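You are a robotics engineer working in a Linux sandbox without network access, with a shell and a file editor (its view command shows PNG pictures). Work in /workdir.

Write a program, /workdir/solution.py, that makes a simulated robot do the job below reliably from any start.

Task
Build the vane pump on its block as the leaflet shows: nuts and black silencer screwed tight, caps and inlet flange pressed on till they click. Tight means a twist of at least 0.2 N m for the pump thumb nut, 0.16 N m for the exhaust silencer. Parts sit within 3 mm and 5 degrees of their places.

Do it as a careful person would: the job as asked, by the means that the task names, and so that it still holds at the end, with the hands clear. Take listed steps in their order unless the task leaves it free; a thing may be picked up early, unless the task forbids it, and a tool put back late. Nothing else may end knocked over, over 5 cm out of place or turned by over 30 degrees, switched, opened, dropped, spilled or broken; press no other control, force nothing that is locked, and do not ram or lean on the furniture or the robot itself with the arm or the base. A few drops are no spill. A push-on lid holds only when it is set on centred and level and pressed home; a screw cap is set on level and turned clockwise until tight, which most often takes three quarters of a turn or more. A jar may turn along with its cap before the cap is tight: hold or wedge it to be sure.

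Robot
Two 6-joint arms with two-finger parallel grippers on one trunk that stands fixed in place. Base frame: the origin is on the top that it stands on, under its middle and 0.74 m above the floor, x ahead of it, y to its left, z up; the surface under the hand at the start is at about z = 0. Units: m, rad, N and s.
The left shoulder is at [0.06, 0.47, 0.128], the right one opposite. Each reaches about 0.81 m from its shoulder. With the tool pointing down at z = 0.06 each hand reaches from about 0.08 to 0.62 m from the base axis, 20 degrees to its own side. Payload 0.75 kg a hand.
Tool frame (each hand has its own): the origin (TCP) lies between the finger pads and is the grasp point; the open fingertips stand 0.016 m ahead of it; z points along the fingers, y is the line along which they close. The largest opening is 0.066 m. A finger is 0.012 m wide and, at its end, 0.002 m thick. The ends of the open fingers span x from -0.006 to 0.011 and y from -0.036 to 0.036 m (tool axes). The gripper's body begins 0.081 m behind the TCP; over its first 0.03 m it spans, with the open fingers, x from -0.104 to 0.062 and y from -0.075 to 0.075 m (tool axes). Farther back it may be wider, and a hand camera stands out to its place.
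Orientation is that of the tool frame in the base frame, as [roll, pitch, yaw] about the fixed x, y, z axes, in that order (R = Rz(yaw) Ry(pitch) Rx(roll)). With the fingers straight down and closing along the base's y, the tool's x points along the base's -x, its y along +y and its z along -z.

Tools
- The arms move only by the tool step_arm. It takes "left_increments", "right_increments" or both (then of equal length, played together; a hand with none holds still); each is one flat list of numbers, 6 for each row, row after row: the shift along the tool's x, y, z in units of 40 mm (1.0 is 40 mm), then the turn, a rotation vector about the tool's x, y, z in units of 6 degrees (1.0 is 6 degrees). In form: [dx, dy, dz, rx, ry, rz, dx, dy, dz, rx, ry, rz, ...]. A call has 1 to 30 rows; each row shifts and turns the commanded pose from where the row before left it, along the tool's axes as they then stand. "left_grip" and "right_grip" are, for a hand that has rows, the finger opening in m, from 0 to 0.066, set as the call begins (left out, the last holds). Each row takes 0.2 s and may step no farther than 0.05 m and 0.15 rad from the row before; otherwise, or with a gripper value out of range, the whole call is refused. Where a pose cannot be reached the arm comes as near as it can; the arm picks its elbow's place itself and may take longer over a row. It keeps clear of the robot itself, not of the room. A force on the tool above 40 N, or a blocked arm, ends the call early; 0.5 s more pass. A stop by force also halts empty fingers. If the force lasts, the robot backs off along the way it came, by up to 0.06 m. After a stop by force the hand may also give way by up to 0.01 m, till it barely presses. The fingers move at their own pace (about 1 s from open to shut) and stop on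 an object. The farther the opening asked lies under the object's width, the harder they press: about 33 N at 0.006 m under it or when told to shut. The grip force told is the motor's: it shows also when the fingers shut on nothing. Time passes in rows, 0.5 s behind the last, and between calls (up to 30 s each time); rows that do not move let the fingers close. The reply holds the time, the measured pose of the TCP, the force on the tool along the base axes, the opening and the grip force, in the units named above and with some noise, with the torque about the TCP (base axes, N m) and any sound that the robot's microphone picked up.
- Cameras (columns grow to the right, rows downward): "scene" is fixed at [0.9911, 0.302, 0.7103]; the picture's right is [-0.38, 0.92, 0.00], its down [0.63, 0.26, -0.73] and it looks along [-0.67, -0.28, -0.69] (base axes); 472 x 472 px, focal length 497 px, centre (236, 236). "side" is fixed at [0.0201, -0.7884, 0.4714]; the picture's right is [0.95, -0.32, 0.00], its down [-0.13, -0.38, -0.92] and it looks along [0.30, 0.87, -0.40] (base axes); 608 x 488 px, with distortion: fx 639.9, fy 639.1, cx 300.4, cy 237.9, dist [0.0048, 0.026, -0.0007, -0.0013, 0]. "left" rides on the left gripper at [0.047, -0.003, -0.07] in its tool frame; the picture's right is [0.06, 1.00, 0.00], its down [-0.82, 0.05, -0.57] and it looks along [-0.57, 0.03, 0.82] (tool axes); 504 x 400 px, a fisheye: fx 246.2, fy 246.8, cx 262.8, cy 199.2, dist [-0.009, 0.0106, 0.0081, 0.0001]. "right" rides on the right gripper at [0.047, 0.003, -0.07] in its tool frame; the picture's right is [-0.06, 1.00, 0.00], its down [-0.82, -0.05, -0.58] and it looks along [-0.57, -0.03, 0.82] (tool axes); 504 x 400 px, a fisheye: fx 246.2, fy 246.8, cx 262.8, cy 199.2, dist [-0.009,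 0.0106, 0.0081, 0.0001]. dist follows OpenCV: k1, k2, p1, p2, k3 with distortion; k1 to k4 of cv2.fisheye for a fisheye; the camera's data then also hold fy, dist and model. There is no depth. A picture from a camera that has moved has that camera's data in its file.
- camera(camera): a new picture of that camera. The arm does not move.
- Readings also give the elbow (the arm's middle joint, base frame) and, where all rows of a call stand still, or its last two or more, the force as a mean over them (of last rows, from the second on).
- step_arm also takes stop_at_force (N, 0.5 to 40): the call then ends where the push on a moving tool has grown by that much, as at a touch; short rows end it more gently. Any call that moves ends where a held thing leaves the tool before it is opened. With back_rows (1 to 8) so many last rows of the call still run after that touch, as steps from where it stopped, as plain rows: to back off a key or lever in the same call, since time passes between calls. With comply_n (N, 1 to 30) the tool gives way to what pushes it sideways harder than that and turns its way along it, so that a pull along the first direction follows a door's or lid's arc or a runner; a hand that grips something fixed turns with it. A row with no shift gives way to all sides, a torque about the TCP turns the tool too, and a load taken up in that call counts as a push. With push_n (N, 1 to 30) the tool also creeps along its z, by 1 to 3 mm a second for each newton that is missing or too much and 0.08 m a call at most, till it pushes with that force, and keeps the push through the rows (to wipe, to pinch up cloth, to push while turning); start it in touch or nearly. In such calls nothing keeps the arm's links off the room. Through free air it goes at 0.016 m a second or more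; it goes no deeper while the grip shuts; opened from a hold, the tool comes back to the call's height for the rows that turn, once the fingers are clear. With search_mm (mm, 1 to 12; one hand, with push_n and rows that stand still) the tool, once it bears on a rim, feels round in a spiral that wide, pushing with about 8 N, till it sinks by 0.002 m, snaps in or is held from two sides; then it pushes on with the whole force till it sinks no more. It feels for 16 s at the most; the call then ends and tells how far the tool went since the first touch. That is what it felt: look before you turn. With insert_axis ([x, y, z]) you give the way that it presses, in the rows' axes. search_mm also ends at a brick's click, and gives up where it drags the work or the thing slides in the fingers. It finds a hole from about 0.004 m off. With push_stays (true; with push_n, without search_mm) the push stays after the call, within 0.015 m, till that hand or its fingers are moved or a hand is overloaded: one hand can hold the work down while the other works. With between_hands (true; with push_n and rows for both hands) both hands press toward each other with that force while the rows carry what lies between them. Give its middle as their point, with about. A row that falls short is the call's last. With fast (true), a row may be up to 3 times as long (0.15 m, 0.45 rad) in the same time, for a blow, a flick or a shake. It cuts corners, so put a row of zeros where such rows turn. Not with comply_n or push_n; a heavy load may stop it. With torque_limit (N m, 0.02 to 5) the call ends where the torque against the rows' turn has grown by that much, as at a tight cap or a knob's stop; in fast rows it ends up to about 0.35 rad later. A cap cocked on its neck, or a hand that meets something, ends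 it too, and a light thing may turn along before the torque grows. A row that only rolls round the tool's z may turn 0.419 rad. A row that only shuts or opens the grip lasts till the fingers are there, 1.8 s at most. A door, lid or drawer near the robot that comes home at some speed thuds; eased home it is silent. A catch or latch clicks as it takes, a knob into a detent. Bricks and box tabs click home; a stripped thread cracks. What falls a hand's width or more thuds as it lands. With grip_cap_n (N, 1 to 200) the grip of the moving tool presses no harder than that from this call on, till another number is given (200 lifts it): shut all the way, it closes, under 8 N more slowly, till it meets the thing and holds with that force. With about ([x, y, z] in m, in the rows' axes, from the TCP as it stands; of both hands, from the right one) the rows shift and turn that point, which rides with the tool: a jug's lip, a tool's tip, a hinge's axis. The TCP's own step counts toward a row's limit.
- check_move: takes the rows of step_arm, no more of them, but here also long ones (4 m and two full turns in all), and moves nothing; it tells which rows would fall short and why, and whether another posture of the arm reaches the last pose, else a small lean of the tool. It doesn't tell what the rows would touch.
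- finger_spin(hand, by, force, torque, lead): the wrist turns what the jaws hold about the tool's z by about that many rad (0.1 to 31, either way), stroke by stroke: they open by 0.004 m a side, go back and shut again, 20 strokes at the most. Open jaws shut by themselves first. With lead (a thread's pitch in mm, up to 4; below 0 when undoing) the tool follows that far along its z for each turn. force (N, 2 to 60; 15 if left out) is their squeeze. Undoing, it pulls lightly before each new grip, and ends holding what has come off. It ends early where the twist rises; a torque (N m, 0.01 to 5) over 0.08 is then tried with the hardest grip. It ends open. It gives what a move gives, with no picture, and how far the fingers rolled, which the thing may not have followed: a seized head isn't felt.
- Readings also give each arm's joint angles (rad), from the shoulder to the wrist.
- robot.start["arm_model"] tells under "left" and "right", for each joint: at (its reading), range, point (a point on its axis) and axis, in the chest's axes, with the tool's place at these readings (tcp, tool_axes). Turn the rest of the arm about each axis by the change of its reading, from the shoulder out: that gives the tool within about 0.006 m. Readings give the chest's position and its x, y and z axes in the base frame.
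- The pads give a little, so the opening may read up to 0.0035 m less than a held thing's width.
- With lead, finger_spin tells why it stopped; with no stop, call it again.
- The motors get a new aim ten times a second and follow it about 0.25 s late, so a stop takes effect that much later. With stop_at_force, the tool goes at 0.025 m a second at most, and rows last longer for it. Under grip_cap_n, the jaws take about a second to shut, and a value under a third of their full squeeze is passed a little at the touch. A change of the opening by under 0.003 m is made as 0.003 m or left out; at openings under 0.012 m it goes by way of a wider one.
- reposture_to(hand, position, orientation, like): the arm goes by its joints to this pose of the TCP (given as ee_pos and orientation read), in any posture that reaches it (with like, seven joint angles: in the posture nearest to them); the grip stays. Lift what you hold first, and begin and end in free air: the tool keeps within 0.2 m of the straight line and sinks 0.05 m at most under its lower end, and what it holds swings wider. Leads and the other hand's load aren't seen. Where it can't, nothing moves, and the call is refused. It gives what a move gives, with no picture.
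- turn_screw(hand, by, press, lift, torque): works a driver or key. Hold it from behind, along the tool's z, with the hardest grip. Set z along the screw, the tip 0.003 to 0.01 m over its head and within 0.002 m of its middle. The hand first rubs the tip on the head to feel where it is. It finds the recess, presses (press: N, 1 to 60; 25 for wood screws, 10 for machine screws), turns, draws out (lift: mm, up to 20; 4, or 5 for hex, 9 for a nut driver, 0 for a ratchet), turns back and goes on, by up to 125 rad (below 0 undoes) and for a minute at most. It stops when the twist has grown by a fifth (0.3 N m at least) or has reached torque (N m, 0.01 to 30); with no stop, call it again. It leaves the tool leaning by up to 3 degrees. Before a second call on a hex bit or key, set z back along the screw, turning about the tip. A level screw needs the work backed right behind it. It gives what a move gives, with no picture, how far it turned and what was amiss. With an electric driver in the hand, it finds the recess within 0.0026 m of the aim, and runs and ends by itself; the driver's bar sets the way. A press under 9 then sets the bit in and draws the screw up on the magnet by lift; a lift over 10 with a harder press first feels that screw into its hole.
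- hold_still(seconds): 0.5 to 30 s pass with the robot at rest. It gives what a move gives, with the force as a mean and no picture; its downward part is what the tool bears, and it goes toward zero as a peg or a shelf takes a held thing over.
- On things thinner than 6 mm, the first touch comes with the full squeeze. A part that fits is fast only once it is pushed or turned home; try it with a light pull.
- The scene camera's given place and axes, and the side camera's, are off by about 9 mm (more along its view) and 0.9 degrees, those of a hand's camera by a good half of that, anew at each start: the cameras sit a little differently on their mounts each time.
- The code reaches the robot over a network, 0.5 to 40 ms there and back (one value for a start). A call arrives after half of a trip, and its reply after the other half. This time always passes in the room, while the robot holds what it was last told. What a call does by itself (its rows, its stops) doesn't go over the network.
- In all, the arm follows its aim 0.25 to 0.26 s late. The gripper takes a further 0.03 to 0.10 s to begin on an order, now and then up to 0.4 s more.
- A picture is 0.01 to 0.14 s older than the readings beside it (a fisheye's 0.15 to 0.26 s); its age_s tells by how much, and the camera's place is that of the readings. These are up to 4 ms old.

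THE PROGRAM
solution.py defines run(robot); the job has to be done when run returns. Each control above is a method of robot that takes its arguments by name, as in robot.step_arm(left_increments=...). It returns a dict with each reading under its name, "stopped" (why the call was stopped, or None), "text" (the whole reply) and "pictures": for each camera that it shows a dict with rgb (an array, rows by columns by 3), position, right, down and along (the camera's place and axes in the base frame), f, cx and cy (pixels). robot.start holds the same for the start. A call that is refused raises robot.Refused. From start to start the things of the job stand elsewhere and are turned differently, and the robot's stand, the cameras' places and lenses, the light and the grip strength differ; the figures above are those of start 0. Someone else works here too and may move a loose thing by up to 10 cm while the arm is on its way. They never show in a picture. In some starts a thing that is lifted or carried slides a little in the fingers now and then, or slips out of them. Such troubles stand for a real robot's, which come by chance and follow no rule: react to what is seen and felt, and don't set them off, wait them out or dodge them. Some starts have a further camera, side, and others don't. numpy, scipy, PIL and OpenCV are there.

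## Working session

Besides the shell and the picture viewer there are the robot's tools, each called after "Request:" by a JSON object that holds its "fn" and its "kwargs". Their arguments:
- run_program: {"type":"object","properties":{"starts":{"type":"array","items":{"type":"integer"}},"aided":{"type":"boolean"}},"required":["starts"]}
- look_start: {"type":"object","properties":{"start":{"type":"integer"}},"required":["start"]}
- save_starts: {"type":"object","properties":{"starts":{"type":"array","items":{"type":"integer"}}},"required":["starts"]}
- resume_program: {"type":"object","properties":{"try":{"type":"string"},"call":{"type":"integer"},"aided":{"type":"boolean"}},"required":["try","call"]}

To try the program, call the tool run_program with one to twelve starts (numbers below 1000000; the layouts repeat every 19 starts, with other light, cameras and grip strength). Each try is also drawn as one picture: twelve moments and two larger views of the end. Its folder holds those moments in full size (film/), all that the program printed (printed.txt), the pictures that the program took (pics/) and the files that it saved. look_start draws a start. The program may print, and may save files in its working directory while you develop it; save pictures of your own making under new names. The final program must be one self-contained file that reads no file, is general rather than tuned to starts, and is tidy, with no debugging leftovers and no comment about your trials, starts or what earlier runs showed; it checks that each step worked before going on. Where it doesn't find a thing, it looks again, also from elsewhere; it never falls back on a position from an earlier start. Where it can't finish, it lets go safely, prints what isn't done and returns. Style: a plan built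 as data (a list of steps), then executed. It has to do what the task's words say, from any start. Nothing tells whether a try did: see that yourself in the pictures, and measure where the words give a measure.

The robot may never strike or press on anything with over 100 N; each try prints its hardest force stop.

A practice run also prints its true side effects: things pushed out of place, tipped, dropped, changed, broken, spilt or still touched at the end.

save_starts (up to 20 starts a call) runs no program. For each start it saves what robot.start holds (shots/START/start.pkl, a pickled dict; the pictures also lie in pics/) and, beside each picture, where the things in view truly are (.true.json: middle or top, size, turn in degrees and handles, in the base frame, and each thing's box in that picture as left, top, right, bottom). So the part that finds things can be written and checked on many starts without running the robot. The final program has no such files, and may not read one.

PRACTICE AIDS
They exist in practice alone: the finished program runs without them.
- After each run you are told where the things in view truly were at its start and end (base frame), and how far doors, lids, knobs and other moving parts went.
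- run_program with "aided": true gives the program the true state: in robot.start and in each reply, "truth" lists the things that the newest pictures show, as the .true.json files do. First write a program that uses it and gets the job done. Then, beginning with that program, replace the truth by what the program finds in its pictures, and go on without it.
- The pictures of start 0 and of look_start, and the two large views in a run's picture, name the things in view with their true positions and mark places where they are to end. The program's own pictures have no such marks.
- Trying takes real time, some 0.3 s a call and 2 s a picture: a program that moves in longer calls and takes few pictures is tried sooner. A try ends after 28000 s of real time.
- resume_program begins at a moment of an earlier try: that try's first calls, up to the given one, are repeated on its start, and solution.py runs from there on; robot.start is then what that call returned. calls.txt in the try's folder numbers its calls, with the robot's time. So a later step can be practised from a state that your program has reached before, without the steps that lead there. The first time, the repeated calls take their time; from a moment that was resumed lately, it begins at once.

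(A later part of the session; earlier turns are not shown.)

```bash
cd /workdir && cat src/c_parts.py src/e_find.py src/f_bench.py
```

```text
# ---------------------------------------------------------------- the pump (sizes in mm)

PAD_X, PAD_TOP, STUD_TOP, SHAFT_TOP = 29.2, 34.0, 113.3, 119.3
STUD_Y, SHAFT_Y, BORE_Y = 42.0, 6.0, 9.5
PORT_X, PORT_Y, PORT_FOOT = -43.0, 51.1, 32.6
RACK_X, RACK_FOOT, RACK_TOP = -120.9, 4.0, 10.6

BLOCK_SHAPE = [
    Prism(rounded(70.5, 100.7, step=2.5), 0, 5.9, "t"),
    Prism(rounded(65, 73.75, 4, step=2.5), 5.9, 26.2, "t"),
    Prism(rounded(63.6, 72.8, 4, step=2.5), 5.9, 6.9, "b"),
    Prism(rounded(28.75, 54.9, [20.6, 20.6, 7.2, 7.2], (PAD_X, 0), step=2), 26.2, PAD_TOP, "t"),
    Prism(rounded(14.15, 70, 0, (RACK_X, 0), step=2.5), 0, RACK_TOP, "t"),
    Prism(flatted(6, 4, (PAD_X, SHAFT_Y)), PAD_TOP, 116.5, "bs"),
    Prism(flatted(4.0, 2.7, (PAD_X, SHAFT_Y)), 116.5, SHAFT_TOP, "t"),
    *[prism for y in (STUD_Y, -STUD_Y) for prism in (
        Prism(circle(2.9, (PAD_X, y)), PAD_TOP, 103.5, "s"),
        Prism(circle(2.15, (PAD_X, y)), 103.5, STUD_TOP, "ts"))],
    *[prism for y, radius, top in ((PORT_Y, 6.0, 42.8), (0, 3.5, 42.8), (-PORT_Y, 3.7, 38.6)) for prism in (
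        Prism(circle(12, (PORT_X, y)), 26.2, PORT_FOOT, "t"),
        Prism(circle(radius, (PORT_X, y)), PORT_FOOT, top))]]


def plate_shape(height, bore, bore_y):
    holes = [circle(3.85, (0, STUD_Y)), circle(3.85, (0, -STUD_Y)), circle(bore, (0, bore_y))]
    return [Prism(rounded(28, 54, [20.4, 20.4, 6.4, 6.4]), 0, height), *[Prism(hole, 0, height, "th") for hole in holes]]


def rotor_shape(height):
    slots = [rounded(8, 2.38, 0, (x, 0), step=1) for x in (15.65, -15.65)]
    holes = [flatted(6.45, 4.35), *[slot[np.abs(slot[:, 0]) < 18.1 * MM] for slot in slots]]
    return [Prism(circle(18.5), 0, height), *[Prism(hole, 0, height, "th") for hole in holes]]


def vane_shape(height):
    return [Prism(rounded(6.5, 2, step=1), 0, height)]


class Kind:
    """A kind of thing; its frame lies in the middle of its foot. Of a part: `period` is the turn after
    which it looks the same (0 if round), `width` what the fingers close on, `grip` how high up they hold
    it, `tint` the least and most of its redness, blueness and lightness against the table, `rests` the
    ways it can lie (turns about x and y in degrees, the likeliest first), `sides` the yaws of the hand on
    it, `aside` how far the pads stand off its axis."""

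    def __init__(self, name, shape, period=0, width=0, grip=0, tint=None, rests=(), sides=(0,), aside=0):
        self.name, self.shape, self.solid = name, shape, Solid(shape)
        self.period, self.width, self.grip, self.tint = period, width * MM, grip * MM, tint
        self.sides, self.aside, self.height = sides, aside * MM, self.solid.high[2]
        self.top = [Prism(prism.outline, prism.z1 / MM, prism.z1 / MM, "t") for prism in shape
                    if isinstance(prism, Prism) and prism.z1 > self.height - 0.003]
        self.rests = [self.rest(turn_x(x * DEG) @ turn_y(y * DEG)) for x, y in rests]

    def rest(self, R):
        centred = R @ shift(z=-self.height / 2)
        return shift(z=-apply(centred, self.solid.points)[:, 2].min()) @ centred


GREY = ((-0.07, -0.1, -1.0), (0.07, 0.08, 0.6))
BLACK = ((-0.1, -0.1, -2.0), (0.1, 0.1, -0.3))
BRASS = ((0.0, -1.3, -1.2), (0.26, -0.1, 0.5))
BLUE = ((-0.5, 0.08, -0.8), (-0.04, 0.6, 0.3))
ORANGE = ((0.17, -1.1, -0.9), (0.6, -0.15, 0.3))
BROWN = ((0.1, -1.1, -1.5), (0.7, -0.08, 0.2))
RED = ((0.2, -0.14, -1.2), (1.2, 0.14, 0.2))
FLAT, ROLLING, ANYHOW = [(0, 0)], [(0, 0), (0, 90)], [(0, 0), (0, 90), (0, 180)]
FALLEN = [(90, 0), (0, 90), (0, 0)]

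TALL_ROTOR = Kind("tall rotor", rotor_shape(30), np.pi, 37, 14, GREY, ROLLING, range(0, 180, 15))
SHORT_ROTOR = Kind("short rotor", rotor_shape(20), np.pi, 37, 10, GREY, ROLLING, range(0, 180, 15))
TALL_STATOR = Kind("tall stator", plate_shape(30, 22.3, BORE_Y), 2 * np.pi, 56, 16, GREY, FLAT, (90, 270))
SHORT_STATOR = Kind("short stator", plate_shape(20, 22.3, BORE_Y), 2 * np.pi, 56, 11, GREY, FLAT, (90, 270))
DIVIDING_PLATE = Kind("dividing plate", plate_shape(10, 7, SHAFT_Y), 2 * np.pi, 56, 7.5, BRASS, FLAT, (90, 270))
END_PLATE = Kind("end plate", plate_shape(12, 7, SHAFT_Y), 2 * np.pi, 56, 8, BLUE, FLAT, (90, 270))
BROWN_VANE = Kind("brown vane", vane_shape(29), np.pi, 4, 26, BROWN, FALLEN, aside=1.5)
BLACK_VANE = Kind("black vane", vane_shape(19), np.pi, 4, 16, BLACK, FALLEN, aside=1.5)
NUT = Kind("pump thumb nut", [Prism(circle(12.5), 8.2, 18), Prism(circle(7), 0, 8.2, "bs"),
                              Prism(circle(4), 0, 18, "th")], 0, 25.5, 11, BRASS, ANYHOW)
SILENCER = Kind("exhaust silencer", [Prism(circle(15.8), 8.5, 37.5), Prism(circle(10.5), 0, 8.5, "bs"),
                                     Prism(circle(12.4), 37.5, 40, "t")], 0, 32, 28, BLACK,
                [(0, 90), (0, 0), (0, 180)])
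SHAFT_CAP = Kind("shaft cap", [Prism(circle(10.4), 0, 17)], 0, 22, 10, ORANGE, ANYHOW)
BALLAST_CAP = Kind("ballast cap", [Prism(circle(9.4), 0, 18)], 0, 20, 11, RED, ANYHOW)
FLANGE = Kind("inlet flange", [Prism(circle(14.8), 28, 30), Prism(circle(10.2), 0, 28, "bs"),
                               Prism(circle(7), 0, 30, "th")], 0, 30, 28, GREY, [(0, 0), (0, 80.5), (0, 180)])
SCATTERED = [TALL_STATOR, SHORT_STATOR, DIVIDING_PLATE, END_PLATE, TALL_ROTOR, SHORT_ROTOR, SILENCER, FLANGE,
             NUT, NUT, SHAFT_CAP, BALLAST_CAP]
RACKED = [(BROWN_VANE, 54), (BROWN_VANE, 18), (BLACK_VANE, -18), (BLACK_VANE, -54)]


# ---------------------------------------------------------------- what else is in the way (mm)

def box(x, y, z):
    return np.array([(a, b, c) for a in x for b in y for c in z], float)


BLOCK = Kind("block", BLOCK_SHAPE)
LEAFLET = Kind("leaflet", [
    Wire((0, -213, 0), (0, 213, 0), 60), Wire((133, -213, 241), (133, 213, 241), 60),
    *[Wire((0, y, 0), (147, y, 266), 48) for y in (213, -213)],
    Lump(np.r_[box((1, 200), (-212, 212), (0,)), box((148, 155), (-212, 212), (266,))])])
TRUNK = Kind("trunk", [Prism(circle(51, step=4), 0, 65), Prism(circle(38, step=4), 65, 135),
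                       Lump(np.r_[box((-25, 25), (-25, 25), (135,)), box((-150, 0), (-25, 25), (400,))])])
ARM_FOOT = Kind("arm's foot", [Prism(circle(104, step=6), 0, 25), Prism(circle(80, step=6), 25, 200)])


# ---------------------------------------------------------------- the hand (tool frame, mm)

DOWN = turn_y(np.pi)
FULL_GAP = 0.066
MOUNTS = {"left": pose((0.047, -0.003, -0.0692), (-0.4900, -0.4622, 1.4605)),
          "right": pose((0.0475, 0.003, -0.0705), (-0.4688, -0.4988, 1.5755))}
FINGER_EDGES = [((7.2, 0, 16), (-0.6, 0, 16), 8), ((-2.2, 0.2, 14), (-23.3, 6.1, -44), 48),
                ((8.6, 2.8, 14), (13.8, 14.3, -12), 24), ((13.8, 14.3, -12), (17.35, 22.3, -30), 24)]
FINGER_CORNERS = [
    np.r_[box((-1.6, 8.2), (0, 2), (16,)), box((-11.6, 13.8), (2.8, 14.3), (-12,)),
          box((-20.5, 19), (5.3, 25), (-37,)), box((-26.5, 19), (7, 27), (-52,)), box((-24, 19), (7.5, 27), (-60,))],
    np.r_[box((19,), (6, 25), (-38,)), box((26.5,), (6, 25.5), (-46.5,)), box((28,), (7, 26.5), (-53,)),
          box((-18, 24), (7.5, 27), (-59,)), box((-18, 20), (8, 27), (-80,))]]
BODY = [Lump(corners) for corners in (
    box((-35, 30), (-80, 80), (-120, -74)), box((-111, -30), (-33, 33), (-140, -76)),
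    box((20, 66), (-16, 16), (-90, -57)), box((-40, 40), (-40, 40), (-230, -115)))]


def finger_edges(gap):
    apart = np.array([0, gap / MM / 2, 0])
    return [Wire((a + apart) * (1, side, 1), (b + apart) * (1, side, 1), count)
            for a, b, count in FINGER_EDGES for side in (1, -1)]


@lru_cache(None)
def fingers(gap_mm):
    return [Lump((corners + (0, gap_mm / 2, 0)) * (1, side, 1)) for corners in FINGER_CORNERS for side in (1, -1)]


@lru_cache(None)
def hand(gap_mm):
    return Solid(fingers(gap_mm) + BODY)


# ---------------------------------------------------------------- finding things on the table

SIGHT = 0.6


class Chart:
    """A view drawn to scale onto level planes, in a square round a centre, for matching outlines."""
    LEVEL = 0.006

    def __init__(self, view, centre, size, cell):
        self.view, self.cell, self.spectra = view, cell, {}
        self.count = fft.next_fast_len(int(size / cell))
        steps = (np.arange(self.count) - self.count // 2) * cell
        self.grid = np.stack(np.meshgrid(centre[0] + steps, centre[1] + steps, indexing="ij"), -1)

    def spectrum(self, level):
        """The transform of the edges on one level: their clearness, turned by twice their angle."""
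        if level not in self.spectra:
            points = np.dstack([self.grid, np.full(self.grid.shape[:2], level * self.LEVEL)])
            coarse = points[::4, ::4].reshape(-1, 3)
            seen = self.view.sees(coarse) & (norm(coarse - self.view.T[:3, 3]) < SIGHT)
            seen = cv2.resize(seen.reshape(len(points[::4]), -1).astype(np.float32), points.shape[:2]) > 0.9
            image = np.log(np.maximum(self.view.sample(self.view.project(points)), 0) + 30)
            slope = (cv2.Sobel(image, -1, 0, 1) + 1j * cv2.Sobel(image, -1, 1, 0)) / 8
            field = (slope ** 2).mean(-1) / ((np.abs(slope) ** 2).mean(-1) + Edges.FAINT ** 2) * seen
            self.spectra[level] = fft.fft2(gaussian_filter(field, 0.7).astype(np.complex64))
        return self.spectra[level]

    def matches(self, shape, rest, period, keep):
        """The best poses of a shape that rests like this and may be turned any way."""
        points, tangents, _, _, seen = visible_edges(shape, apply(inv(rest), (0, 0, 5.0)))
        points, tangents = apply(rest, points[seen]), tangents[seen] @ rest[:3, :3].T
        places, ways = points[:, 0] + 1j * points[:, 1], -(tangents[:, 0] + 1j * tangents[:, 1]) ** 2
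        levels = np.round(points[:, 2] / self.LEVEL).astype(int)
        main = [level for level in set(levels) if np.abs(ways[levels == level]).sum() > 0.08 * np.abs(ways).sum()]
        turns = int(period * np.abs(places).max() / (2.2 * self.cell)) + 1
        yaws, scores = np.arange(turns) * period / turns, []
        for yaw in yaws:
            total = 0
            for level in main:
                at = places[levels == level] * np.exp(1j * yaw) / self.cell
                stencil = np.zeros((self.count, self.count), np.complex64)
                np.add.at(stencil, (np.round(at.real).astype(int), np.round(at.imag).astype(int)),
                          ways[levels == level] * np.exp(2j * yaw))
                total = total + self.spectrum(level) * fft.fft2(stencil).conj()
            scores.append(fft.ifft2(total).real / np.abs(ways).sum())
        best, turn = np.max(scores, 0), np.argmax(scores, 0)
        peaks = np.argwhere((best == maximum_filter(best, 9)) & (best > 0.15))
        peaks = sorted(map(tuple, peaks), key=lambda at: -best[at])[:keep]
        return [(best[at], shift(*self.grid[at]) @ turn_z(yaws[turn[at]]) @ rest) for at in peaks]


def table_spread(T, along, up, tilt, turn):
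    """The covariance, in a thing's own axes, of such doubts about its place on the table."""
    to_own = adjoint(inv(T) @ shift(*T[:2, 3]))
    return to_own @ np.diag(np.array([along, along, up, tilt, tilt, turn]) ** 2) @ to_own.T


def best_fit(view, shape, guess, covariance, tries, reaches=(12, 6, 3, 2)):
    """The best of several fits that begin round about the guess."""
    starts = np.random.default_rng(0).multivariate_normal(np.zeros(6), covariance, tries) * 0.6
    starts[0] = 0
    return max((fit_shape([view], shape, guess, covariance, reaches, guess @ pose(w[:3], w[3:])) for w in starts),
               key=lambda fit: fit.support)


class Thing:
    """Something of a kind that stands at T."""

    def __init__(self, kind, T):
        self.kind, self.T = kind, T

    def middle(self):
        return apply(self.T, self.kind.solid.middle)


def tint_fits(view, kind, T):
    """Whether the picture has the kind's colour where such a thing would stand."""
    points = apply(T, kind.solid.points)
    points = points[view.sees(points, 0)]
    if len(points) < 3:
        return False
    mask = np.zeros(view.rgb.shape[:2], np.uint8)
    cv2.fillConvexPoly(mask, cv2.convexHull(view.project(points).round().astype(np.int32)), 1)
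    inner = cv2.erode(mask, np.ones((3, 3), np.uint8))
    around = cv2.dilate(mask, np.ones((21, 21), np.uint8)) > cv2.dilate(mask, np.ones((7, 7), np.uint8))
    own, table = (np.percentile(view.image[where], share, 0) + 10
                  for where, share in (((inner if inner.any() else mask) > 0, 50), (around, 60)))
    red, green, blue = np.log(own / table)
    tint = np.array([red - green, blue - green, (red + green + blue) / 3])
    return (tint > kind.tint[0]).all() and (tint < kind.tint[1]).all()


class Bench:
    """What is known of the table: fixtures, loose parts, and parts that are built in."""

    def __init__(self, block):
        self.block = Thing(BLOCK, block)
        self.fixtures = [self.block, Thing(TRUNK, np.eye(4)),
                         *[Thing(ARM_FOOT, shift(SHOULDER[0], side * SHOULDER[1])) for side in (1, -1)]]
        self.loose = [Thing(kind, block @ shift(RACK_X * MM, y * MM, RACK_FOOT * MM)) for kind, y in RACKED]
        self.built = []

    def things(self, but=None):
        return [thing for thing in self.fixtures + self.loose + self.built if thing is not but]

    def build_in(self, part):
        """Plates and stators become part of the block's shape, which then has more edges to go by."""
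        if part.kind.period > np.pi:
            T = inv(self.block.T) @ part.T
            self.block.kind = Kind("block", self.block.kind.shape + [prism.placed(T) for prism in part.kind.shape])
        else:
            self.built.append(part)

    def room(self, solid, T, but=None):
        """The least gap between a solid at T and the things on the table."""
        back = inv(T)
        return min(solid.apart(thing.kind.solid, back @ thing.T) for thing in self.things(but))

    def screened(self, view, kind, T, but=None):
        """The view, knowing of the things that may hide something of this kind at T."""
        view, eye = copy.copy(view), view.T[:3, 3]
        way = apply(T, kind.solid.middle) - eye
        for thing in self.things(but):
            share = np.clip((thing.middle() - eye) @ way / (way @ way), 0, 1)
            if norm(eye + share * way - thing.middle()) < thing.kind.solid.radius + share * kind.solid.radius:
                view.screens = view.screens + bodies(thing.kind.shape, thing.T)
        return view

    def showing(self, views, kind, T, but=None):
        """The views, nearest first, in which most of such a thing would show."""
        near = sorted((view for view in views if norm(view.T[:3, 3] - T[:3, 3]) < SIGHT),
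                      key=lambda view: norm(view.T[:3, 3] - T[:3, 3]))
        screened = (self.screened(view, kind, T, but) for view in near)
        return [view for view in screened if Edges(view, kind.shape, T, 1).share > 0.6]

    def judge(self, views, kind, T, but=None):
        """How well the views bear out a thing of this kind near T: its height, colour and edges."""
        views = self.showing(views, kind, T, but)[:8]
        if not views:
            return Fit(T)
        free = fit_shape(views, kind.shape, T, table_spread(T, 0.01, 0.01, 0.005, 0.06), (8, 5, 3, 2)).T
        if abs(free[2, 3] - T[2, 3]) > 0.005 or np.mean([tint_fits(view, kind, free) for view in views[:4]]) < 0.5:
            return Fit(T)
        fits = [fit_shape([view], kind.shape, free, table_spread(free, 0.0012, 0.0006, 0.005, 0.01), (2, 2))
                for view in views[:5]]
        rested = fit_shape(views, kind.shape, T, table_spread(T, 0.01, 0.0005, 0.005, 0.06), (3, 2), free).T
        return Fit(rested, np.mean([fit.score for fit in fits]), sum(fit.support for fit in fits))

    def candidates(self, view, kind, rest):
        """Places in a view that look like a part lying this way, clear of what is known."""
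        if view.chart is None:
            foot = view.on_level(view.centre - (0, 0.3 * view.focal[1]), 0)
            view.chart = Chart(view, view.T[:3, 3] + np.clip(foot - view.T[:3, 3], -0.2, 0.2),
                               np.clip(2 * view.T[2, 3], 0.3, 0.7), np.clip(view.T[2, 3] / 150, 0.001, 0.0022))
        upright = abs(rest[2, 2]) > 0.9
        turns = [0, 90, 180, 270] if not upright else [0, 180] if kind.period > np.pi else [0]
        places = [T for _, T in view.chart.matches(kind.shape, rest, kind.period if upright else 2 * np.pi, 25)
                  if self.room(kind.solid, T) > -0.008 and self.showing([view], kind, T)]
        for place in places[:4]:
            seen = self.screened(view, kind, place)
            for T in (place @ inv(rest) @ turn_z(turn * DEG) @ rest for turn in turns):
                fit = fit_shape([seen], kind.shape, T, table_spread(T, 0.005, 0.001, 0.005, 0.15), (7, 4, 2))
                if fit.score > 0.4 and tint_fits(seen, kind, fit.T):
                    yield fit.T

    def search(self, views, kind, rests):
        """Find a further part of this kind, lying in one of these ways, and add it to the loose ones."""
        best = Fit(None, 0.5)
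        for rest, view in ((rest, view) for rest in rests for view in views):
            fits = [self.judge(views, kind, T) for T in self.candidates(view, kind, rest)]
            best = max([best, *fits], key=lambda fit: fit.score)
            if best.score > 0.68:
                break
        if best.T is not None:
            self.loose.append(Thing(kind, best.T))
            self.loose[-1].score=best.score #DEV
            return self.loose[-1]

    def find_leaflet(self, views):
        """Fit the leaflet's stand, which faces the robot from behind the block."""
        views = sorted(views, key=lambda view: -view.sees(apply(self.block.T @ shift(0.2), LEAFLET.solid.points)).sum())
        guesses = [self.block.T @ shift(0.21, y) for y in np.arange(-0.2, 0.21, 0.025)]
        fits = [fit_shape(views[:5], LEAFLET.shape, T, table_spread(T, 0.03, 0.001, 0.003, 0.08), (20, 12, 6, 3))
                for T in guesses]
        best = max(fits, key=lambda fit: fit.support)
        self.fixtures.append(Thing(LEAFLET, best.T))
        return best.score
```

```bash
cd /workdir && cat src/g_route.py src/h_work.py
```

```text
# ---------------------------------------------------------------- choosing grips and ways

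CRUISE = 0.19
PAD = shift(0.0033, 0, 0.011)
Grasp = namedtuple("Grasp", "cost tool gap")
Leg = namedtuple("Leg", "arm take give target")


def lean(yaw, pitch=0):
    """The tool pointing down, turned by yaw and then tipped towards its camera (degrees)."""
    return turn_z(yaw * DEG) @ turn_y(-pitch * DEG) @ DOWN


def slant(tool):
    return np.arccos(np.clip(-tool[2, 2], -1, 1))


def raised(T, by):
    return shift(z=by) @ T


def at_height(T, z):
    return raised(T, z - T[2, 3])


def openings(kind):
    return [min(max(kind.width + spare, 0.013), FULL_GAP) for spare in (0.013, 0.008)]


@lru_cache(None)
def holds(kind):
    """The poses of the tool, in a part's frame, in which the fingers can hold it."""
    found = []
    tips = FINGER_CORNERS[0][:4] * MM
    for yaw in kind.sides:
        for pitch in np.r_[-4, 4, np.arange(-165, 166, 7.5)]:
            G = shift(z=kind.grip) @ lean(yaw, pitch) @ inv(PAD) @ shift(-kind.aside)
            G = raised(G, max(2.5 * MM - apply(G, tips)[:, 2].min(), 0))
            if hand(round(openings(kind)[1] / MM)).apart(kind.solid, inv(G)) > 0:
                found.append(G)
    return found


def strain(arm, tool):
    """What a pose costs for slant, stretch and nearness to the joints' ends (inf if out of reach)."""
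    q = arm.joints(tool)
    if (q < LOWEST).any() or (q > HIGHEST).any():
        return np.inf
    return (0.3 * (slant(tool) / (35 * DEG)) ** 2 + 3 * max(1 - q[2], 0) ** 2 + 0.1 * q[3] ** 2
            + 0.01 * q[5] ** 2 + 2 * max(abs(q[5]) - 2.5, 0) ** 2 + 3 * max(q[4] - 1.9, 0, 0.5 - q[4]) ** 2)


def in_reach(arm, tool):
    """The pose, tipped outward as little as is needed to reach it with a bent elbow."""
    outward = unit((tool[:3, 3] - arm.chain.shoulder) * [1, 1, 0])
    for angle in np.arange(0, 45, 2.5) * DEG:
        tipped = pose(tool[:3, 3], np.cross(outward, (0, 0, angle))) @ shift(*-tool[:3, 3]) @ tool
        if arm.joints(tipped)[2] > 0.7:
            return tipped
    return tool


def column(arm, T, top):
    """Joint angles straight up from T to the height of `top`."""
    heights = np.linspace(T[2, 3], top[2, 3], int(abs(top[2, 3] - T[2, 3]) / 0.03) + 2)[1:]
    return [arm.joints(in_reach(arm, at_height(T, z))) for z in heights if z > T[2, 3]]


class Router:
    """Chooses the arm, the grip and, where one grip won't do, stops on the table on a part's way."""
    LEG = 1.0

    def __init__(self, bench, arms):
        self.bench, self.arms = bench, arms
        self.barred = []

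    def room(self, arm, tool, gap, but=None):
        """The least gap between the hand and anything else."""
        solid = hand(round(gap / MM))
        return min(self.bench.room(solid, tool, but), 2 * apply(tool, solid.points)[:, 2].min())

    def grasp(self, arm, kind, tool, but):
        """The cost of coming straight down to this pose, and the opening to do it with."""
        above = [raised(tool, 0.02), in_reach(arm, raised(tool, 0.05)), in_reach(arm, at_height(tool, CRUISE))]
        best = Grasp(np.inf, tool, 0)
        if not all(arm.reaches(T) for T in above) or not arm.reaches(raised(tool, 0.025)):
            return best
        worry = sum(weight for other, T, weight in self.barred
                    if other is arm and norm(twist(inv(T) @ tool) / ROW) < 1.5)
        shut = self.room(arm, tool, kind.width, but)
        for extra, gap in zip((0, 0.15), openings(kind)) if shut > MM else ():
            room = min(shut, self.room(arm, tool, gap, but))
            if room > MM:
                room = min(room, *(self.room(arm, T, gap, but) for T in above))
            if room > MM and worry + extra + (2.5 * MM / room) ** 2 < best.cost:
                best = Grasp(worry + extra + (2.5 * MM / room) ** 2, tool, gap)
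            if best.cost < 0.3:
                break
        return best

    def options(self, kind, T, but=None, steepest=58):
        """For each arm and hold, the best grasp of a part at T."""
        spins = [turn_z(a) for a in np.arange(0, 6.28, kind.period or 15 * DEG)]
        found = {}
        for index, G in enumerate(holds(kind)):
            tools = [tool for tool in (T @ spin @ G for spin in spins)
                     if abs(tool[2, 1]) < 0.1 and slant(tool) < steepest * DEG]
            for arm in self.arms:
                best = Grasp(6.0, None, 0)
                costs = [strain(arm, tool) + 0.4 * (slant(tool) / (steepest * DEG)) ** 2 for tool in tools]
                for cost, tool in sorted(zip(costs, tools), key=lambda pair: pair[0]):
                    if cost + 0.05 > best.cost:
                        break
                    grasp = self.grasp(arm, kind, tool, but)
                    best = min(best, grasp._replace(cost=cost + grasp.cost), key=lambda grasp: grasp.cost)
                if best.tool is not None:
                    found[arm, index] = best
        return found

    def stops(self, part):
        """Poses for a part on free spots of the table, the handiest for both arms first."""
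        kind, spots = part.kind, []
        probe = Solid([Prism(circle(kind.solid.radius / MM + 25, step=6), 0, 60)])
        grid = [(x, y) for x in np.arange(0.12, 0.5, 0.02) for y in np.arange(-0.4, 0.41, 0.02)]
        for spot in sorted(grid, key=lambda spot: np.hypot(spot[0] - SHOULDER[0], abs(spot[1]) + SHOULDER[1])):
            if (len(spots) < 8 and all(norm(np.subtract(spot, other)) > 0.09 for other in spots)
                    and self.bench.room(probe, shift(*spot), part) > 0):
                spots.append(spot)
        rests = [kind.rest(np.eye(4))] + [rest for rest in kind.rests
                                          if abs(rest[2, 2]) < 0.9 and part.T[2, 2] < 0.9]
        return [shift(*spot) @ turn_z(yaw) @ rest for spot in spots for rest in rests
                for yaw in np.arange(0, (kind.period or 0.1) if rest[2, 2] > 0.9 else 6.28, 45 * DEG)]

    def leg(self, taking, giving, target):
        """The cheapest leg that joins these options, with its cost."""
        shared = [(self.LEG + taking[key].cost + giving[key].cost, Leg(key[0], taking[key], giving[key], target))
                  for key in taking if key in giving]
        return min(shared, key=lambda pair: pair[0], default=(np.inf, None))

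    def route(self, part, target, steepest):
        """The legs that take a part to the target, to be held there at no more than this slant."""
        kind = part.kind
        start, goal = self.options(kind, part.T, part), self.options(kind, target, part, steepest)
        if not start or not goal:
            return None
        cost, last = self.leg(start, goal, target)
        best = (cost, [last] if last else None)
        if cost < 2 * self.LEG + 1:
            return best[1]
        stops = [(T, self.options(kind, T, part)) for T in self.stops(part)]
        reached = [(0.0, [], start)]
        for _ in range(3):
            further = []
            for T, options in stops:
                ways = [(so_far, legs, *self.leg(taking, options, T)) for so_far, legs, taking in reached]
                so_far, legs, cost, leg = min(ways, key=lambda way: way[0] + way[2], default=(np.inf, 0, 0, 0))
                if so_far + cost + self.LEG < best[0]:
                    further.append((so_far + cost, legs + [leg], options))
                    rest, last = self.leg(options, goal, target)
                    if so_far + cost + rest < best[0]:
                        best = (so_far + cost + rest, legs + [leg, last])
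            reached = further
        return best[1]

    def aside(self, part):
        """A neighbour that keeps the fingers from a part, and a leg that takes it elsewhere."""
        neighbours = sorted(self.bench.loose, key=lambda other: norm(other.middle() - part.middle()))[1:4]
        for other in neighbours if not self.options(part.kind, part.T, part) else ():
            self.bench.loose.remove(other)
            freed = self.options(part.kind, part.T, part)
            self.bench.loose.append(other)
            taking = self.options(other.kind, other.T, other) if freed else {}
            legs = [self.leg(taking, self.options(other.kind, T, other), T)
                    for T in (self.stops(other) if taking else []) if norm(T[:3, 3] - part.T[:3, 3]) > 0.09]
            cost, leg = min(legs, key=lambda pair: pair[0], default=(np.inf, None))
            if leg:
                return other, leg
        return None, None


# ---------------------------------------------------------------- moving and looking

PARKED = (0.3, 0.45, 0.3, 0, 0)
SURVEY = [(0.3, 0.42, 0.28, 0, 0), (0.36, 0.42, 0.28, 10, 30), (0.3, 0.17, 0.28, 0, 28), (0.28, 0.17, 0.27, 0, 0),
          (0.28, 0.14, 0.27, -45, 0), (0.24, 0.17, 0.28, -90, 25), (0.24, 0.22, 0.27, -90, 0),
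          (0.25, 0.24, 0.28, -170, 10), (0.27, 0.33, 0.27, 160, 0), (0.3, 0.42, 0.28, -90, 0)]
CLOSE_UPS = [(45, 10), (0, 0), (0, 30), (-45, 10), (-90, 20), (-135, 10)]


def own_side(arm, x, y, z, yaw, pitch):
    """A pose given for the left hand, for either hand."""
    side = -arm.chain.sign
    return shift(x, side * y, z) @ lean(side * yaw, pitch)


def looking_at(arm, point, R, distance):
    """The pose of the tool, turned like R, whose camera has the point in plain view."""
    return shift(*(point - R[:3, :3] @ (arm.mount[:3, 3] + distance * np.array([-0.3, 0, 0.954])))) @ R


def between(a, b):
    count = int(np.abs(b - a).max() / 0.06) + 1
    return [a + (b - a) * share for share in np.arange(1, count + 1) / count]


class Explorer:
    """Moves the arms clear of things, and learns from their cameras where everything is."""

    def __init__(self, robot):
        self.robot = robot
        self.arms = [Arm(robot, "left"), Arm(robot, "right")]
        self.bench = self.router = self.calibration = None

    def go(self, arm, path, **options):
        """Follow these joint angles. The joints' friction alone can stop a move, so one stop is forgiven."""
        if not arm.follow(path, **options):
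            arm.check_grip()
            nearest = int(np.argmin(norm(np.array(path) - arm.q)))
            if not arm.follow(path[nearest:], **{**options, "stride": 0.02}):
                raise Trouble(f"the {arm.side} arm was stopped: {arm.reply['stopped']}")

    def move(self, arm, T, step=0.012, **options):
        self.go(arm, arm.line(T, step), **options)

    def clear(self, arm, path):
        """The least gap to other things along these joint angles."""
        least = Solid.FAR
        for q in path if self.bench else ():
            tool = arm.tool(q)
            least = min(least, self.router.room(arm, tool, arm.gap))
            if arm.held:
                least = min(least, self.bench.room(arm.held.kind.solid, tool @ arm.held.T))
        return least

    def way(self, arm, T):
        """Joint angles that lead up from here, over and down to T."""
        ways = []
        for height, by_home in ((CRUISE, 0), (0.24, 0), (0.3, 0), (CRUISE, 1), (0.3, 1)):
            ends = (arm.tool(), T)
            start, end = (in_reach(arm, at_height(E, height)) if E[2, 3] < height else E for E in ends)
            stops = [arm.joints(E) for E in (start, *[own_side(arm, *PARKED)] * by_home, end)]
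            over = [q for a, b in zip(stops, stops[1:]) for q in between(a, b)]
            ways.append((self.clear(arm, over), column(arm, ends[0], start) + over + column(arm, T, end)[-2::-1]))
            if ways[-1][0] > 0.015:
                break
        return max(ways, key=lambda way: way[0])[1] + [arm.joints(T)]

    def rise(self, arm):
        """Lift the hand straight up into free air."""
        path = column(arm, arm.tool(), at_height(arm.tool(), CRUISE - 0.01))
        if path:
            self.go(arm, path)
        if arm.lost:
            arm.restart()

    def park(self, arm):
        T = own_side(arm, *PARKED)
        if norm(arm.tool()[:3, 3] - T[:3, 3]) > 0.04:
            if arm.lost:
                self.rise(arm)
            self.go(arm, self.way(arm, T))

    def make_way(self, arm):
        self.park(self.arms[1 - self.arms.index(arm)])

    def travel(self, arm, T, grip=None):
        """Bring the tool to T, with the other arm out of the way."""
        self.make_way(arm)
        if arm.lost or grip and self.bench and self.router.room(arm, arm.tool(), grip) < 0.008:
            self.rise(arm)
        self.go(arm, self.way(arm, T), grip=grip)

    def shoot(self, arm, T):
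        self.travel(arm, T, FULL_GAP)
        return arm, arm.q, arm.picture()

    def tour(self):
        return [self.shoot(arm, own_side(arm, *place)) for arm in self.arms for place in SURVEY]

    def close_ups(self):
        middle = apply(self.bench.block.T, (0, 0, 0.03))
        poses = [(arm, looking_at(arm, middle, lean(-arm.chain.sign * yaw, pitch), 0.24))
                 for arm in self.arms[::-1] for yaw, pitch in CLOSE_UPS]
        return [self.shoot(arm, T) for arm, T in poses
                if strain(arm, T) < 1 and self.router.room(arm, T, FULL_GAP) > 0.019]

    def find_block(self, shots):
        """A first calibration, from the pictures in which the block is plain to see."""
        sightings = []
        for arm, q, picture in shots:
            view = arm.view(picture, q)
            for _, T in Chart(view, (0.3, 0), 0.9, 0.004).matches(BLOCK.shape[:5], np.eye(4), 2 * np.pi, 2):
                fit = best_fit(view, BLOCK.shape, T, table_spread(T, 0.008, 0.012, 0.05, 0.05), 3)
                if fit.score > 0.45 and fit.share > 0.4:
                    sightings.append((arm, q, view, fit))
        best = max((fit for *_, fit in sightings), key=lambda fit: fit.support, default=None)
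        sightings = [(*where, fit) for *where, fit in sightings
                     if (np.abs(twist(inv(best.T) @ fit.T)) < [0.06] * 3 + [0.25] * 3).all()]
        if len({arm for arm, *_ in sightings}) < 2:
            raise Trouble("the block wasn't found")
        self.calibration = Calibration(self.arms, shift(*best.T[:2, 3]) @ turn_z(yaw_of(best.T)))
        self.calibration.solve(sightings, 8)

    def calibrate(self, shots):
        sightings = []
        for arm, q, picture in shots:
            view = arm.view(picture, q)
            fit = best_fit(view, BLOCK.shape, self.calibration.block, self.calibration.doubt(arm, q), 3, (8, 4, 2, 2))
            if fit.score > 0.45 and fit.share > 0.25:
                sightings.append((arm, q, view, fit))
        self.calibration.solve(sightings)
        self.bench = Bench(self.calibration.block)
        self.router = Router(self.bench, self.arms)
        views = [arm.view(picture, q) for arm, q, picture in shots]
        self.bench.find_leaflet(views)
        trace('calibrated',len(sightings),twist(self.calibration.block)*SC,[a.errors[:6]*57.3 for a in self.arms]) #DEV
        return views

    def survey(self):
        """Look over the whole table: calibrate the arms on the block, and find the parts."""
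        for arm in self.arms:
            arm.restart()
        shots = self.tour()
        for arm in self.arms:
            arm.find_mount([picture for owner, _, picture in shots if owner is arm][::4])
        self.find_block(shots)
        self.calibrate(shots)
        views = self.calibrate(shots + self.close_ups())
        for kind in SCATTERED:
            p=None #DEV
            self.bench.search(views, kind, kind.rests[:1])
        trace('found',[(p.kind.name,round(getattr(p,'score',0),2)) for p in self.bench.loose[4:]]) #DEV

    def look(self, arm):
        return arm.view(arm.picture())

    def refit(self, view, part, along):
        """Fit a part anew near where it was. Tells whether it is there."""
        seen = self.bench.screened(view, part.kind, part.T, part)
        turn = 12 * along if part.kind.period or abs(part.T[2, 2]) < 0.9 else 0.001
        fit = best_fit(seen, part.kind.shape, part.T, table_spread(part.T, along, 0.002, 0.008, turn), 5)
        trace('refit',part.kind.name,round(fit.score,2),round(fit.share,2),twist(inv(part.T)@fit.T)*SC,note('refit',seen,[(part.kind.shape,fit.T)])) #DEV
        if fit.score < 0.45 or abs(fit.T[2, 3] - part.T[2, 3]) > 0.005 or not tint_fits(seen, part.kind, fit.T):
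            return False
        part.T = fit.T
        return True

    def seek(self, kind, near=None, views=()):
        """Find a part of this kind: in the views at hand, then round about where it was, then anywhere."""
        def round_about():
            for arm in sorted(self.arms, key=lambda arm: norm(arm.chain.shoulder - near)) if near is not None else ():
                for yaw, pitch in ((0, 10), (-60, 15), (60, 15), (-120, 0), (180, 0), (0, 35)):
                    T = looking_at(arm, near * [1, 1, 0], lean(-arm.chain.sign * yaw, pitch), 0.28)
                    if strain(arm, T) < 1.5 and self.router.room(arm, T, FULL_GAP) > 0.019:
                        yield [self.shoot(arm, T)]
            yield self.tour() + self.close_ups()

        views = list(views)
        part = self.bench.search(views, kind, kind.rests[:1])
        for shots in round_about() if part is None else ():
            views = [arm.view(picture, q) for arm, q, picture in shots] + views
            part = self.bench.search(views, kind, kind.rests)
            if part:
                break
        if part is None:
            raise Trouble(f"no {kind.name} was found")
        trace('seek',kind.name,part.score,twist(part.T)*SC) #DEV
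        return part
```

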